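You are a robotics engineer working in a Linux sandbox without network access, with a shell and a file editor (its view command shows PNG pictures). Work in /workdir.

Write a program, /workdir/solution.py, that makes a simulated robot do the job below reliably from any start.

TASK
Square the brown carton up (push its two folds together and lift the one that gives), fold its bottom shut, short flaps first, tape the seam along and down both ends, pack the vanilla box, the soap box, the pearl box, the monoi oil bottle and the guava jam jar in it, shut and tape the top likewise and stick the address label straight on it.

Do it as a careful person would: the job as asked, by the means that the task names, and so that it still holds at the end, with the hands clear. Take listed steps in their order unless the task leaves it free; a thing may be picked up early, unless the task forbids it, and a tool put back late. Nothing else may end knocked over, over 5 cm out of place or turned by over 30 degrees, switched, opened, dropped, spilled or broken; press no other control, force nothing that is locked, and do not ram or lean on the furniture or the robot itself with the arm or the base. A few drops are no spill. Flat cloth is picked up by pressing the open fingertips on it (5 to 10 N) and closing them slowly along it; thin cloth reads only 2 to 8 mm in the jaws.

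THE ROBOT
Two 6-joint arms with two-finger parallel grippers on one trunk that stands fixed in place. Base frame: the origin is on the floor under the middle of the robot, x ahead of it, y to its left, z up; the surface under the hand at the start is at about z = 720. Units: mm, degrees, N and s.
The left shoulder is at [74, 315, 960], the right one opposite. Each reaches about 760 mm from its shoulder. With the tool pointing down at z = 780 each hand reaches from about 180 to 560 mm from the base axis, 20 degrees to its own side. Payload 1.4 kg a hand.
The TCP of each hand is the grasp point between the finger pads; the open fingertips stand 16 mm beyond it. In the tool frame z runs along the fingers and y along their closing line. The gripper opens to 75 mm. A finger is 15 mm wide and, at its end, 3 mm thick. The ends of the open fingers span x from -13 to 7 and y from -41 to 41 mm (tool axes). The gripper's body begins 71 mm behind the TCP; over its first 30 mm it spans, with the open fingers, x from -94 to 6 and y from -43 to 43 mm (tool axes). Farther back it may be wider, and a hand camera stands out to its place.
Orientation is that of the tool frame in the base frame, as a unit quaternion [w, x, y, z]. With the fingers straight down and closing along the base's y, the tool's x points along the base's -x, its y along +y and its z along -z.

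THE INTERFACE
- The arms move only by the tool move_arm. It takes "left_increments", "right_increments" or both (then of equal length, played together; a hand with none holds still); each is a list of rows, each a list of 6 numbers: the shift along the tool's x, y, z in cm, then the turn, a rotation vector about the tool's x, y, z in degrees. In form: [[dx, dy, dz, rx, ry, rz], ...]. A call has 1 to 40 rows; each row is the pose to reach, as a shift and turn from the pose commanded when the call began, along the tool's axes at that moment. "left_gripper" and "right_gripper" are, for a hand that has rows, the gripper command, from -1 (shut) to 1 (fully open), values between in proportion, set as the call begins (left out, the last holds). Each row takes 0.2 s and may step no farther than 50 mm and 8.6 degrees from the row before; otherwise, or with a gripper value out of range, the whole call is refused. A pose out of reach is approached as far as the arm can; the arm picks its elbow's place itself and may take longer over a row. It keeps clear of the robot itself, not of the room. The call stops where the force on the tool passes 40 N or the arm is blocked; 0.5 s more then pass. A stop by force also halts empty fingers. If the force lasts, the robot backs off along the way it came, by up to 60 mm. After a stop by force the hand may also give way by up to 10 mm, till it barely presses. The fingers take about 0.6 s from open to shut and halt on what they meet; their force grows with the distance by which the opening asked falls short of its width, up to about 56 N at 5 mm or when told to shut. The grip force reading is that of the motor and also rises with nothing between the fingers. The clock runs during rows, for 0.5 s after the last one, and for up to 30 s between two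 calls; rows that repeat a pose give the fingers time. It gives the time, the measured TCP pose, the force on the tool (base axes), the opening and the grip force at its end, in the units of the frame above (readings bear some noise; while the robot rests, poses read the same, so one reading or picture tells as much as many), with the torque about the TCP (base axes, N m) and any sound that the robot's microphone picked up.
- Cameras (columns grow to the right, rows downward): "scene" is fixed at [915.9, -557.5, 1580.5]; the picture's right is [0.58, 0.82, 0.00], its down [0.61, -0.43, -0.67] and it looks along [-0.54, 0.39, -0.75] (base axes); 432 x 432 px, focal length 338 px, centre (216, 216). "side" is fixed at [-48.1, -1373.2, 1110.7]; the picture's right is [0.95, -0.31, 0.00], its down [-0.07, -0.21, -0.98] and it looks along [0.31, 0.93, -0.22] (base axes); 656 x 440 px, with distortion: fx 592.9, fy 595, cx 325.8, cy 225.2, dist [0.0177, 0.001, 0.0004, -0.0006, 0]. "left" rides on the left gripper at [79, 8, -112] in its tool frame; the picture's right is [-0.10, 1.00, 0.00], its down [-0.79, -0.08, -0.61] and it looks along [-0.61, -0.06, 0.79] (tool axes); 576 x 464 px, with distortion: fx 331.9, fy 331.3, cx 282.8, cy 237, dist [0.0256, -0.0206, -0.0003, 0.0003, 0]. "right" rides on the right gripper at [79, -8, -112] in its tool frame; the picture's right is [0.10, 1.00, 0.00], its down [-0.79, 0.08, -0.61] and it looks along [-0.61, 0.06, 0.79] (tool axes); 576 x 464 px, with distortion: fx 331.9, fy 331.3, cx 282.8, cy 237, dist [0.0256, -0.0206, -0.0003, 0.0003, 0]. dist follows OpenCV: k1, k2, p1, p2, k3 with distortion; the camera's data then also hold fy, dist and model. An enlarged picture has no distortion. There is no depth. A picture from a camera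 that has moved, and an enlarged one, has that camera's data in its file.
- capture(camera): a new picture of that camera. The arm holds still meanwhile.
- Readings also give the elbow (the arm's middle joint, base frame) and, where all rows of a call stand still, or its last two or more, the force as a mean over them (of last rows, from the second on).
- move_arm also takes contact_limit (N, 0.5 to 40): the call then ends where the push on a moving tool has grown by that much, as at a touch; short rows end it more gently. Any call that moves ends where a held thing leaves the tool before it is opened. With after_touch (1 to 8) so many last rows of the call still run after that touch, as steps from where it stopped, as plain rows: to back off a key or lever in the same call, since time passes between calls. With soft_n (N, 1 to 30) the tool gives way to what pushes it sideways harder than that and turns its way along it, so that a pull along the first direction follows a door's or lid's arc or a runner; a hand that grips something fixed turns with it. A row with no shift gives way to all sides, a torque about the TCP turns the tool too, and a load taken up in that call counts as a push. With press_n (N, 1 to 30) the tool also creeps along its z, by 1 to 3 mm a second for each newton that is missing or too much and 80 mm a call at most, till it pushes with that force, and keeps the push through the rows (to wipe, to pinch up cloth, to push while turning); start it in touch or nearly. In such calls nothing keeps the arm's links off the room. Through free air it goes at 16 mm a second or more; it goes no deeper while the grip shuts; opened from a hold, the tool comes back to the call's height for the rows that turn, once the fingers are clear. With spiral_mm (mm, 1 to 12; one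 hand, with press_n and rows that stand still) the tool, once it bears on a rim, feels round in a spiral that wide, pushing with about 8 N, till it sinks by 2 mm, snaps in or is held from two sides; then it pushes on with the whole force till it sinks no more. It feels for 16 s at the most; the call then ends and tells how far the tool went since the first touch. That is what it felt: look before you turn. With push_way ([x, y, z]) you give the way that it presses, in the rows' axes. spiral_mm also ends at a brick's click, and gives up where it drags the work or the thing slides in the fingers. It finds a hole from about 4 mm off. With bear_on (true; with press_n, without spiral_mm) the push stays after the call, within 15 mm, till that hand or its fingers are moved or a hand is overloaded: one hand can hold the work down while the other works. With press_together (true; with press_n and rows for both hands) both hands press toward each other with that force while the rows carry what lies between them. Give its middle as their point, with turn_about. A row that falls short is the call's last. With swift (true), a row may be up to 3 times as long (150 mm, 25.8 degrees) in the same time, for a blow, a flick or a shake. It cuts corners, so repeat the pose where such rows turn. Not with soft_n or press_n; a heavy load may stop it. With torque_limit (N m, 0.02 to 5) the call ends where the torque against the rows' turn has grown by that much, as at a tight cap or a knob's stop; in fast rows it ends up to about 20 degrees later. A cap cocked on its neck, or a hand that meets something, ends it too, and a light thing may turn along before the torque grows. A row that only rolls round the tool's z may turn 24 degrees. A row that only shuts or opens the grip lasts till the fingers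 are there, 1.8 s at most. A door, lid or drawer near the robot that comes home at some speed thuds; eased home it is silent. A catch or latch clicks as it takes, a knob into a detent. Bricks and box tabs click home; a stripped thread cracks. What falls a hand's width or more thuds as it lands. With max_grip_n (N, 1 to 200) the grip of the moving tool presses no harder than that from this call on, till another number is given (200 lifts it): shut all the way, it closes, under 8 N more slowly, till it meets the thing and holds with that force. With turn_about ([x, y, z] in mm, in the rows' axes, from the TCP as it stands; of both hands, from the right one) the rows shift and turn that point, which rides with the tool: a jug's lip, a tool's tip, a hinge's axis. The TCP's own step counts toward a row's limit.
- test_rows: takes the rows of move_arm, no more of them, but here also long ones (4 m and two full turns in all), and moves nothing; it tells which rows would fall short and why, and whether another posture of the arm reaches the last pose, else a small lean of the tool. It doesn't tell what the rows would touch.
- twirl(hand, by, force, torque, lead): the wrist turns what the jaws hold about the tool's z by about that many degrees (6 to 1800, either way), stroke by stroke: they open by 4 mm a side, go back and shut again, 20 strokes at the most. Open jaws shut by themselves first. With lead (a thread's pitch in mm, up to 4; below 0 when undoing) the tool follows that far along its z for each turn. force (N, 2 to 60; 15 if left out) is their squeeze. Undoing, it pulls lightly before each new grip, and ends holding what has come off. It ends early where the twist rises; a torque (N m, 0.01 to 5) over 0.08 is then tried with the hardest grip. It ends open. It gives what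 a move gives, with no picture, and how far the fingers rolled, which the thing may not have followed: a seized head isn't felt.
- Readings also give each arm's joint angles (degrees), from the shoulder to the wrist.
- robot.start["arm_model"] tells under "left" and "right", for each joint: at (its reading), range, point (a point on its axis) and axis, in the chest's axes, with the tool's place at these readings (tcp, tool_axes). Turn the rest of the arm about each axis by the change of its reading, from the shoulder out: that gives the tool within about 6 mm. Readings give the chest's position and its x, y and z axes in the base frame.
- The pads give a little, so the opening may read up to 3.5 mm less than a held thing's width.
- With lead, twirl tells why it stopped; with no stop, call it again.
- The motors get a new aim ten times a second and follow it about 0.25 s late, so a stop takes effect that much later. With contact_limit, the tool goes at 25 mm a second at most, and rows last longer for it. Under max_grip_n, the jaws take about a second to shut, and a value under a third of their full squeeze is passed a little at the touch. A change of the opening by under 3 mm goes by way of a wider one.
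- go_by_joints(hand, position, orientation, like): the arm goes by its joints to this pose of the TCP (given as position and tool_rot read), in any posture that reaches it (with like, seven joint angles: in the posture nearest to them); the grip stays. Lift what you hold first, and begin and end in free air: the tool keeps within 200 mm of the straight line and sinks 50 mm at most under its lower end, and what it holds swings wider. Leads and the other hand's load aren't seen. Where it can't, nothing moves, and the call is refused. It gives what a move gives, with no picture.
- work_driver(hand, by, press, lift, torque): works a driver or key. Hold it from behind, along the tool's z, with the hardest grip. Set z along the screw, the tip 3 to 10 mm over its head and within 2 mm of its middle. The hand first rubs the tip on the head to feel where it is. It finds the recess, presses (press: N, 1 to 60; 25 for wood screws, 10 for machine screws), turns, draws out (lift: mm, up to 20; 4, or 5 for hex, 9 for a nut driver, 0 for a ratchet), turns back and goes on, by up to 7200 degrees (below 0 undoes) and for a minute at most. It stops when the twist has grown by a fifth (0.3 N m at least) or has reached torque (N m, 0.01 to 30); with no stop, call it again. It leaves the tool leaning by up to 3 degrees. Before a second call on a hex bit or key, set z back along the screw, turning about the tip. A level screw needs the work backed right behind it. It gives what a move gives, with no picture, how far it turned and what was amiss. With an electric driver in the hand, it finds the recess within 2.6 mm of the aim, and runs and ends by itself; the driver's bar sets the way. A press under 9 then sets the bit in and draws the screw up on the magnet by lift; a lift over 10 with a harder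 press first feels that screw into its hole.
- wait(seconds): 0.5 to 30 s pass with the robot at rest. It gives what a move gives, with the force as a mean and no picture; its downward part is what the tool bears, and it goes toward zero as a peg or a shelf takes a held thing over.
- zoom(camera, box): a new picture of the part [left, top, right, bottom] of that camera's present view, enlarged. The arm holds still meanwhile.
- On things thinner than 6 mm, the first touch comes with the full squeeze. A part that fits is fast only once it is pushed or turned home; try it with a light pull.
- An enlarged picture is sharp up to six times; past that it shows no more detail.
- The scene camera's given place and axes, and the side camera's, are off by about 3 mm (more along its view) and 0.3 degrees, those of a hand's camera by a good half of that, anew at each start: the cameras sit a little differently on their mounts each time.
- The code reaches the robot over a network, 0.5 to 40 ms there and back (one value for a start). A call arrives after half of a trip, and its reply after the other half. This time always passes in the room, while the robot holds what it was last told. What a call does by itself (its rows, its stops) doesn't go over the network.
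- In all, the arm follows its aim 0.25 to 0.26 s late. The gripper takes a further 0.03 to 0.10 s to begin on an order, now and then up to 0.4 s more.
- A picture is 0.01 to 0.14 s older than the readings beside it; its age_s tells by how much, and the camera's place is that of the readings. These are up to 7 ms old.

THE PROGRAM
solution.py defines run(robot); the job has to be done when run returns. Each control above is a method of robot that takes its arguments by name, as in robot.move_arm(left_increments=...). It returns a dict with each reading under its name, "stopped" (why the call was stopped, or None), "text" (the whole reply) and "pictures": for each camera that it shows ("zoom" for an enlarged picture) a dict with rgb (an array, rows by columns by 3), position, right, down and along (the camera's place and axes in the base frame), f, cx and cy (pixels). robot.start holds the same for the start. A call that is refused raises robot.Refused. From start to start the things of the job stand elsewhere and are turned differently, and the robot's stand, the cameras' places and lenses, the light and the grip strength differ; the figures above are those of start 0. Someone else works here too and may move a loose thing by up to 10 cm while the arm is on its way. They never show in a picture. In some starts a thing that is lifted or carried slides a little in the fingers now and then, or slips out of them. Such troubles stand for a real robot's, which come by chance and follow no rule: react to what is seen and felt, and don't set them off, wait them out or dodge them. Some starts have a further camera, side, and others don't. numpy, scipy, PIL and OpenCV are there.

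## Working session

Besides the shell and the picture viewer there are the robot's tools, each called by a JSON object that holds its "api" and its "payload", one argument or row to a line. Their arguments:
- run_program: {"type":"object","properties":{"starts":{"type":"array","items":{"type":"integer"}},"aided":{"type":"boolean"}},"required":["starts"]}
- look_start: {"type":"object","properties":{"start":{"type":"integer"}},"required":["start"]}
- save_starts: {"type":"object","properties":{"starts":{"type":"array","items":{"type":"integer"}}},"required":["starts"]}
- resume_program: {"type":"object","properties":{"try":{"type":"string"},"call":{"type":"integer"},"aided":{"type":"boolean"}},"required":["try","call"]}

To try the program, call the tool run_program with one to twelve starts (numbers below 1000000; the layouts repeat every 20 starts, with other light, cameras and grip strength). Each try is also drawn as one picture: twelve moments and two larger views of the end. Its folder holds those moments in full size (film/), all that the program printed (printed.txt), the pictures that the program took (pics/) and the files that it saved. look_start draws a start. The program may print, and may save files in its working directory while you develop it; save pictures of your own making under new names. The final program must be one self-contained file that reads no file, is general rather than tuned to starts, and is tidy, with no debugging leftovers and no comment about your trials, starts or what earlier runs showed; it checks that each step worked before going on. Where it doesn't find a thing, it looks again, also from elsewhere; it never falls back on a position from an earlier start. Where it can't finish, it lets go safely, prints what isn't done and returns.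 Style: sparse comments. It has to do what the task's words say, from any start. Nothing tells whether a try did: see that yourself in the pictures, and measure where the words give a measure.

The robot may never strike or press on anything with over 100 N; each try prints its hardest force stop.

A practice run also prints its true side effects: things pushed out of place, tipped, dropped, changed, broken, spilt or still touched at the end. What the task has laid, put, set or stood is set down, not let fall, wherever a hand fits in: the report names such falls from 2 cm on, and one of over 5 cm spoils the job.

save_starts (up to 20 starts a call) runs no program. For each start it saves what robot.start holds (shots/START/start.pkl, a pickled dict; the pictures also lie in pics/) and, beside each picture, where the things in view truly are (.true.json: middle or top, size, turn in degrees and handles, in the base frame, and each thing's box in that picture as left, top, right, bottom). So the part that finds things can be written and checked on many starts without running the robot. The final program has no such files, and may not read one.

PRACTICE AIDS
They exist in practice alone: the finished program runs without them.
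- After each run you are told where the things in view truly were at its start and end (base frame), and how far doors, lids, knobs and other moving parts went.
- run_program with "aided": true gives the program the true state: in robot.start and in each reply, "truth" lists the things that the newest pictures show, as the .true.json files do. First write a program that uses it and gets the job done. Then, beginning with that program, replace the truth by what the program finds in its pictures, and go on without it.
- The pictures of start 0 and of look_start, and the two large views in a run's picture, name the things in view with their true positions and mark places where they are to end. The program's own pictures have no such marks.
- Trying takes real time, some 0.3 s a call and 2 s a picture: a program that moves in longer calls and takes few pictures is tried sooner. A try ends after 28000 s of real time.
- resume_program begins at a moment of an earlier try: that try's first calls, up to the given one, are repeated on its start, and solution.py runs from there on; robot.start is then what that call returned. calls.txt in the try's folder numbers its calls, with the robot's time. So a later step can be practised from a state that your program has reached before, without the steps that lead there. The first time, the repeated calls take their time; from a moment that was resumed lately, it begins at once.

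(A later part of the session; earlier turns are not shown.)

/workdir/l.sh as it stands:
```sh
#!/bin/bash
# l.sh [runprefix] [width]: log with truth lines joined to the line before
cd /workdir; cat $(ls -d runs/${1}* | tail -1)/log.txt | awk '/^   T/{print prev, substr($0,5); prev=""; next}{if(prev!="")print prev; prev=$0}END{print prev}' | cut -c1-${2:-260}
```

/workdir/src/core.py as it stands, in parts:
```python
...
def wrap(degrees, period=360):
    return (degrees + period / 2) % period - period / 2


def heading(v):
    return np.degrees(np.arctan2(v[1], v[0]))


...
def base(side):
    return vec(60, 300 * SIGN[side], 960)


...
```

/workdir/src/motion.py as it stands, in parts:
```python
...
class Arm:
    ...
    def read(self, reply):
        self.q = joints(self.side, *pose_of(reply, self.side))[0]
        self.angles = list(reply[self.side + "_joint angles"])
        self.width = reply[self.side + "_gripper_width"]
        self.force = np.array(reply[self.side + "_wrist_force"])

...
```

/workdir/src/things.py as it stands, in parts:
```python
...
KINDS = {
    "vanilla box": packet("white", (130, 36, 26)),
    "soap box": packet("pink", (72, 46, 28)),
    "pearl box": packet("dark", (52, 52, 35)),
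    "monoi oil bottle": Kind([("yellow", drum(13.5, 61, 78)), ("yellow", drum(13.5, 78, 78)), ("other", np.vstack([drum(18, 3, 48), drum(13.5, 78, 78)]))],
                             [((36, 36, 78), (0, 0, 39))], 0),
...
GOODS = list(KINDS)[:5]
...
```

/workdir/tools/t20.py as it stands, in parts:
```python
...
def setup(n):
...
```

{"api": "resume_program", "payload": {
  "try": "050_start0",
  "call": 169,
  "aided": true
}}

```text
start 0: the program ran to its end; ended at 453 s after 76 calls; force stops 0; side effects: gift vanilla was dropped, not set down; vanilla box was let fall 6 cm into its place; picture: runs/054_start0/film.png
truly, at the start (base frame, mm): brown carton middle [405.0, 35.0, 722.0], turned -90.0 degrees; vanilla box middle [488.0, -574.0, 733.0], turned 179.0 degrees; brown carton inside top [355.0, 35.0, 808.0], turned -90.0 degrees; soap box middle [349.0, 301.0, 734.0], turned -39.0 degrees; pearl box middle [313.0, 402.0, 737.0], turned 36.0 degrees; monoi oil bottle middle [242.0, 315.0, 759.0], turned 64.0 degrees; guava jam jar middle [444.0, 419.0, 753.0], turned -56.0 degrees; address label middle [565.0, 295.0, 795.0], turned -90.0 degrees; brown carton back bottom flap middle [306.0, -135.0, 732.0], turned to 0.0 degrees (shut 90.0, open 0.0); brown carton front bottom flap middle [306.0, 35.0, 722.0], turned to 0.0 degrees (shut 90.0, open 0.0); brown carton right bottom flap middle [310.0, -170.0, 725.0], turned to -0.0 degrees (shut 90.0, open 0.0); brown carton left bottom flap middle [310.0, 70.0, 729.0], turned to 0.0 degrees (shut 90.0, open 0.0); brown carton back wall middle [405.0, -135.0, 732.0], turned to 178.0 degrees (shut 90.0, open 0.0); brown carton right wall middle [405.0, -170.0, 725.0], turned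 to 2.0 degrees (shut 90.0, open 0.0); brown carton left wall middle [405.0, 70.0, 729.0], turned to 2.0 degrees (shut 90.0, open 0.0); brown carton back top flap middle [504.0, -135.0, 732.0], turned to 0.0 degrees (shut 90.0, open 0.0)
truly, at the end (base frame, mm): brown carton middle [388.0, 46.0, 777.0], turned 1.0 degrees; vanilla box middle [503.0, -575.0, 733.0], turned -178.0 degrees; brown carton inside top [389.0, -40.0, 728.0], turned 1.0 degrees; soap box middle [349.0, 301.0, 734.0], turned -39.0 degrees; pearl box middle [313.0, 402.0, 737.0], turned 36.0 degrees; monoi oil bottle middle [242.0, 315.0, 759.0], turned 64.0 degrees; guava jam jar middle [444.0, 419.0, 753.0], turned -56.0 degrees; address label middle [565.0, 295.0, 795.0], turned -90.0 degrees; brown carton front top flap middle [388.0, 46.0, 876.0], turned to 1.0 degrees (shut 90.0, open 0.0); brown carton front bottom flap middle [388.0, 3.0, 722.0], turned to 90.3 degrees (shut 90.0, open 0.0); brown carton right top flap middle [514.0, -38.0, 872.0], turned to 0.0 degrees (shut 90.0, open 0.0); brown carton left top flap middle [270.0, -42.0, 872.0], turned to -0.0 degrees (shut 90.0, open 0.0); brown carton right wall middle [514.0, -39.0, 777.0], turned to 87.7 degrees (shut 90.0, open 0.0); brown carton right bottom flap middle [471.0, -41.0, 726.0], turned to 90.0 degrees (shut 90.0, open 0.0); brown carton left bottom flap middle [314.0, -40.0, 726.0], turned to 90.0 degrees (shut 90.0, open 0.0); brown carton left wall middle [270.0, -42.0, 777.0], turned to 87.7 degrees (shut 90.0, open 0.0)
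truly, parts that move: brown carton back bottom flap turns from 90 (shut) to 0 (open) degrees: 0 at the start, 0 to 90.3 on the way, 90.1 at the end; brown carton front bottom flap turns from 90 (shut) to 0 (open) degrees: 0 at the start, 0 to 90.3 on the way, 90.3 at the end; brown carton right bottom flap turns from 90 (shut) to 0 (open) degrees: -0 at the start, -0 to 91 on the way, 90 at the end; brown carton left bottom flap turns from 90 (shut) to 0 (open) degrees: 0 at the start, 0 to 91.2 on the way, 90 at the end; brown carton back wall turns from 90 (shut) to 0 (open) degrees: 178 at the start, 92.2 to 178 on the way, 92.3 at the end; brown carton right wall turns from 90 (shut) to 0 (open) degrees: 2 at the start, 2 to 87.8 on the way, 87.7 at the end; brown carton left wall turns from 90 (shut) to 0 (open) degrees: 2 at the start, 2 to 87.7 on the way, 87.7 at the end; brown carton back top flap turns from 90 (shut) to 0 (open) degrees: 0 at the start, 0 to 0.4 on the way, 0.4 at the end
^^^^^^^^^^^^^^^^^^^^^^^^^^^^^^^^^
  File "solution.py", line 380, in send
    raise Slipped("a thing has slipped out of the %s hand" % arm.side)
sol.Slipped: a thing has slipped out of the right hand
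```

```bash
cd /workdir; ./l.sh 054 170 | sed -n '/heard: snap/,$p' | grep -v 'settle\|fit_carton' | head -120
```

```text
(no output)
```

```bash
cd /workdir; ./l.sh 054 190 | sed -n '/snap/,$p' | grep -v 'settle\|fit_carton' | head -70
```

```text
  ! 373.9 ['heard: rip, snap']
m203 t373 tape_/tape/roll blue=268,-103,1014,3,89
m204 t377 tape_/tape/roll blue=237,-105,1100,4,89
m205 t378 tape_/tape l e-4,-5,6 F-3,2,0 w0 
m206 t385 tape_/tape/put/arrive/travel r e-2,0,-1 F-1,2,-3 w21 blue=426,-369,842,10,4
m207 t387 tape_/tape/put r e0,-1,1 F1,0,-2 w21 blue=428,-369,765,10,4
m209 t389 tape_/tape/put/lower r e7,-2,4 F-1,0,3 w21 blue=435,-371,750,10,1
  ! 391.3 ["right hand out of reach, approached as far as the arm can: row 1 (row 1: the arm can't take that pose from this posture; short by 0.0 mm and 3.0 degrees)"]
m211 t393 tape_/tape/put r e-4,3,-2 F2,-1,-2 w50 
m213 t395 tape_/taped/home/travel r e-1,2,1 F-1,2,-3 w50 
m214 t399 tape_/taped/home/travel l e-1,0,-1 F2,1,1 w0 btf=0
  SAW v53 legs [429.6 -90.5   4.7] w93 83,104,85,93 0,3,-5,0 off 2 
m216 t403 tape_/taped/look/arrive/travel r e1,2,2 F2,1,2 w74 
  tape_share (-1, np.float64(1.0))
  tape_share (0, np.float64(0.84))
  tape_share (1, np.float64(1.0))
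True
== ck07 call 218 t403 cpu 5 22:06:24
== 7 turn_over
  choose urn_over/turn_carton/approach/plan ['393', '-40', '0'] 14
m219 t409 turn_carton/approach/arrive/travel r e1,0,2 F-2,0,1 w0 
m220 t413 turn_carton/approach/arrive/travel l e-1,1,-1 F1,0,1 w0 
  SAW v58 legs [429.6 -90.7   4.9] w93 83,104,83,93 0,4,-4,1 off 0 
m224 t415 turn_over/turn_carton/follow l e0,0,0 F-1,1,1 w0 r e-4,2,-2 F-2,1,0 w0 
m227 t418 turn_over/turn_carton/follow l e1,2,2 F-1,2,2 w0 r e1,-4,-2 F0,-3,1 w0 
m228 t419 turn_over/turn_carton/follow l e1,-1,4 F-1,12,1 w0 r e-1,0,-1 F1,-10,-2 w0 
m229 t420 turn_over/turn_carton/follow l e-9,0,-13 F-1,7,-4 w0 r e0,2,1 F1,-7,-2 w0 brow=420,-1,893,-172,83
m230 t425 turn_over/turn_carton/follow l e-1,-1,-2 F-3,10,0 w0 r e-3,0,-1 F0,-11,0 w0 brow=418,22,908,1,90
m231 t431 turn_over/turn_carton/follow l e-1,1,0 F0,12,0 w0 r e1,-6,-4 F0,-12,1 w0 brow=386,46,798,1,92
m232 t433 turn_over/turn_carton/follow l e-2,2,0 F-2,13,2 w0 r e0,-5,3 F-2,-13,2 w0 brow=388,46,777,1,90
m233 t434 turn_over/turn_carton/follow l e-1,-1,-2 F-1,-2,-2 w0 r e0,-2,-1 F0,0,-2 w0 
  SAW v59 upright [391.3 -37.1   1.4] w88 -2,-2,5,1 90,90,90,90 off 3 
== ck08 call 234 t434 cpu 2 22:07:26
== 8 pack_all
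  choose pack_all/bring ['403', '-100', '30'] 14
  choose pack_all/pack/plan_pack ['30', '0'] 14
  choose pack_all/pack/plan_pack ['30', '0'] 14
  choose pack_all/pack/plan_pack ['30', '0'] 14
  choose pack/take_good/pick/plan/plan_pick ['0'] 63
m235 t441 /pack/take_good/pick/arrive/travel r e-1,-1,2 F0,1,-1 w57 
  find vanilla box [ 489.  -579.8   -1.6] 0.66 v[60]
m237 t443 pack_all/pack/take_good/pick r e-2,0,2 F-3,2,1 w57 
m240 t445 pack_all/pack/take_good/pick r e-2,3,-2 F-3,1,2 w57 
m244 t451 pack_all/pack/take_good/pick r e-1,-2,-6 F-1,1,-2 w35 vani=491,-577,770,178,0
  ! 453.0 ['stopped in row 2 (right hand): the held thing left the tool; the commanded pose is now the measured one']
~~~~~~~~~^^^^^^^^^^^^
  File "solution.py", line 2122, in pack
    self.go(side, shifted(arm.aim, 60 * Z))
    ~~~~~~~^^^^^^^^^^^^^^^^^^^^^^^^^^^^^^^^
  File "solution.py", line 415, in go
    return self.move(**{side: path}, grip=None if width is None else {side: width}, **options)
           ~~~~~~~~~^^^^^^^^^^^^^^^^^^^^^^^^^^^^^^^^^^^^^^^^^^^^^^^^^^^^^^^^^^^^^^^^^^^^^^^^^^
  File "solution.py", line 2270, in new
    r = old(self, *a, **k); after(self, r, a, k); return r
  File "solution.py", line 412, in move
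    return self.send({side: rows + rows[-1:] * hold for side, rows in orders.items()}, grip or {}, options)
           ~~~~~~~~~^^^^^^^^^^^^^^^^^^^^^^^^^^^^^^^^^^^^^^^^^^^^^^^^^^^^^^^^^^^^^^^^^^^^^^^^^^^^^^^^^^^^^^^
  File "solution.py", line 380, in send
    raise Slipped("a thing has slipped out of the %s hand" % arm.side)
sol.Slipped: a thing has slipped out of the right hand
```

```bash
cd /workdir
cat > /tmp/a.py <<'E'
exec(open('tools/t21.py').read())
for n in range(20):
    g=setup(n);o=[]
    for name in GOODS:
        side='right' if name[0]=='v' else 'left';p=g.places[name];d=p-base(side)
        o.append('%s r%d b%d y%d'%(name[:2],np.hypot(*d[:2]),heading(d),wrap(p[2]-heading(d),KINDS[name].period) if KINDS[name].period else 0))
    p=g.places['tape gun'];d=p-base('right')
    print(n,'e%d'%g.edge,' | '.join(o),'| gun r%d y%d'%(np.hypot(*d[:2]),p[2]-heading(d)),g.out)
E
OMP_NUM_THREADS=1 python3 /tmp/a.py
```

```text
0 e223 va r508 b-32 y31 | so r289 b0 y-39 | pe r272 b21 y14 | mo r182 b4 y0 | gu r402 b17 y0 | gun r368 y20 ['?tape420,-377,9 0.37']
1 e176 va r479 b-35 y37 | so r343 b-19 y-62 | pe r274 b0 y16 | mo r233 b-22 y0 | gu r357 b12 y0 | gun r336 y32 ['?tape373,-425,10 0.33']
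2 e224 va r548 b-16 y19 | so r377 b43 y-64 | pe r221 b15 y-22 | mo r240 b33 y0 | gu r376 b3 y0 | gun r346 y-4 ['?tape405,-266,1 0.30']
3 e370 va r686 b-22 y18 | so r537 b1 y1 | pe r462 b16 y-26 | mo r511 b-11 y0 | gu r381 b15 y0 | gun r529 y25 ['?tape586,-360,19 0.60']
4 e324 va r629 b-31 y-63 | so r370 b11 y80 | pe r511 b4 y19 | mo r324 b-16 y0 | gu r436 b-5 y0 | gun r482 y23 ['?tape528,-416,10 0.38']
5 e218 va r369 b-47 y48 | so r376 b23 y12 | pe r330 b-1 y42 | mo r248 b3 y0 | gu r235 b24 y0 | gun r384 y32 ['?tape433,-395,18 0.44']
6 e272 va r445 b-27 y-33 | so r430 b27 y-23 | pe r510 b4 y-8 | mo r389 b-4 y0 | gu r295 b0 y0 | gun r450 y7 ['?tape510,-305,7 0.48']
7 e318 va r591 b-24 y-76 | so r478 b13 y-28 | pe r470 b-1 y-9 | mo r345 b1 y0 | gu r357 b13 y0 | gun r498 y31 ['?tape550,-389,22 0.50']
8 e368 va r582 b-19 y22 | so r606 b10 y-27 | pe r438 b17 y-10 | mo r427 b-8 y0 | gu r494 b2 y0 | gun r582 y7 ['?tape643,-309,6 0.56']
9 e214 va r357 b-27 y54 | so r372 b11 y12 | pe r251 b23 y-32 | mo r343 b48 y0 | gu r457 b33 y0 | gun r378 y2 ['?tape434,-241,11 0.39']
10 e319 va r553 b-30 y-78 | so r436 b-6 y6 | pe r492 b3 y-34 | mo r302 b-8 y0 | gu r385 b8 y0 | gun r470 y19 ['?tape526,-364,11 0.50']
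11 e210 va r480 b-27 y-19 | so r413 b-9 y-4 | pe r454 b11 y-23 | mo r404 b23 y0 | gu r226 b2 y0 | gun r446 y14 ['?tape501,-371,5 0.27']
12 e310 va r643 b-9 y-1 | so r349 b12 y-84 | pe r490 b18 y9 | mo r629 b24 y0 | gu r465 b31 y0 | gun r510 y-5 ['?tape567,-239,2 0.40']
13 e263 va r388 b-10 y28 | so r434 b40 y-73 | pe r366 b12 y-5 | mo r344 b46 y0 | gu r560 b28 y0 | gun r491 y4 []
14 e222 va r410 b-21 y26 | so r337 b11 y-30 | pe r358 b25 y19 | mo r233 b12 y0 | gu r396 b36 y0 | gun r364 y4 ['?tape423,-267,10 0.36']
15 e214 va r474 b-18 y5 | so r381 b36 y-42 | pe r394 b14 y8 | mo r455 b-3 y0 | gu r273 b24 y0 | gun r387 y-1 ['?tape444,-244,7 0.40']
16 e265 va r443 b-28 y22 | so r355 b-3 y35 | pe r478 b20 y-2 | mo r301 b21 y0 | gu r268 b5 y0 | gun r414 y3 []
17 e278 va r541 b-22 y-42 | so r366 b28 y44 | pe r468 b10 y-16 | mo r449 b20 y0 | gu r259 b-8 y0 | gun r414 y12 []
18 e232 va r292 b-31 y-71 | so r300 b9 y-89 | pe r415 b15 y17 | mo r222 b4 y0 | gu r322 b42 y0 | gun r366 y1 []
19 e324 va r586 b-14 y-11 | so r452 b0 y74 | pe r493 b16 y-35 | mo r348 b-6 y0 | gu r394 b14 y0 | gun r541 y-2 ['?tape601,-307,-3 0.62']
```

```bash
cd /workdir && ls && wc -l src/*.py
```

```text
__pycache__
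b.sh
l.sh
old
pics
runs
shots
solution.py
src
start0
tools
view
    68 src/body.py
     1 src/cal_dev.py
   148 src/carton.py
   182 src/core.py
    86 src/dev.py
     6 src/exp.py
   108 src/eyes.py
   359 src/fold.py
     3 src/job.py
   299 src/motion.py
   224 src/pack.py
   211 src/see.py
   265 src/tape.py
   154 src/things.py
   203 src/work.py
  2317 total
```

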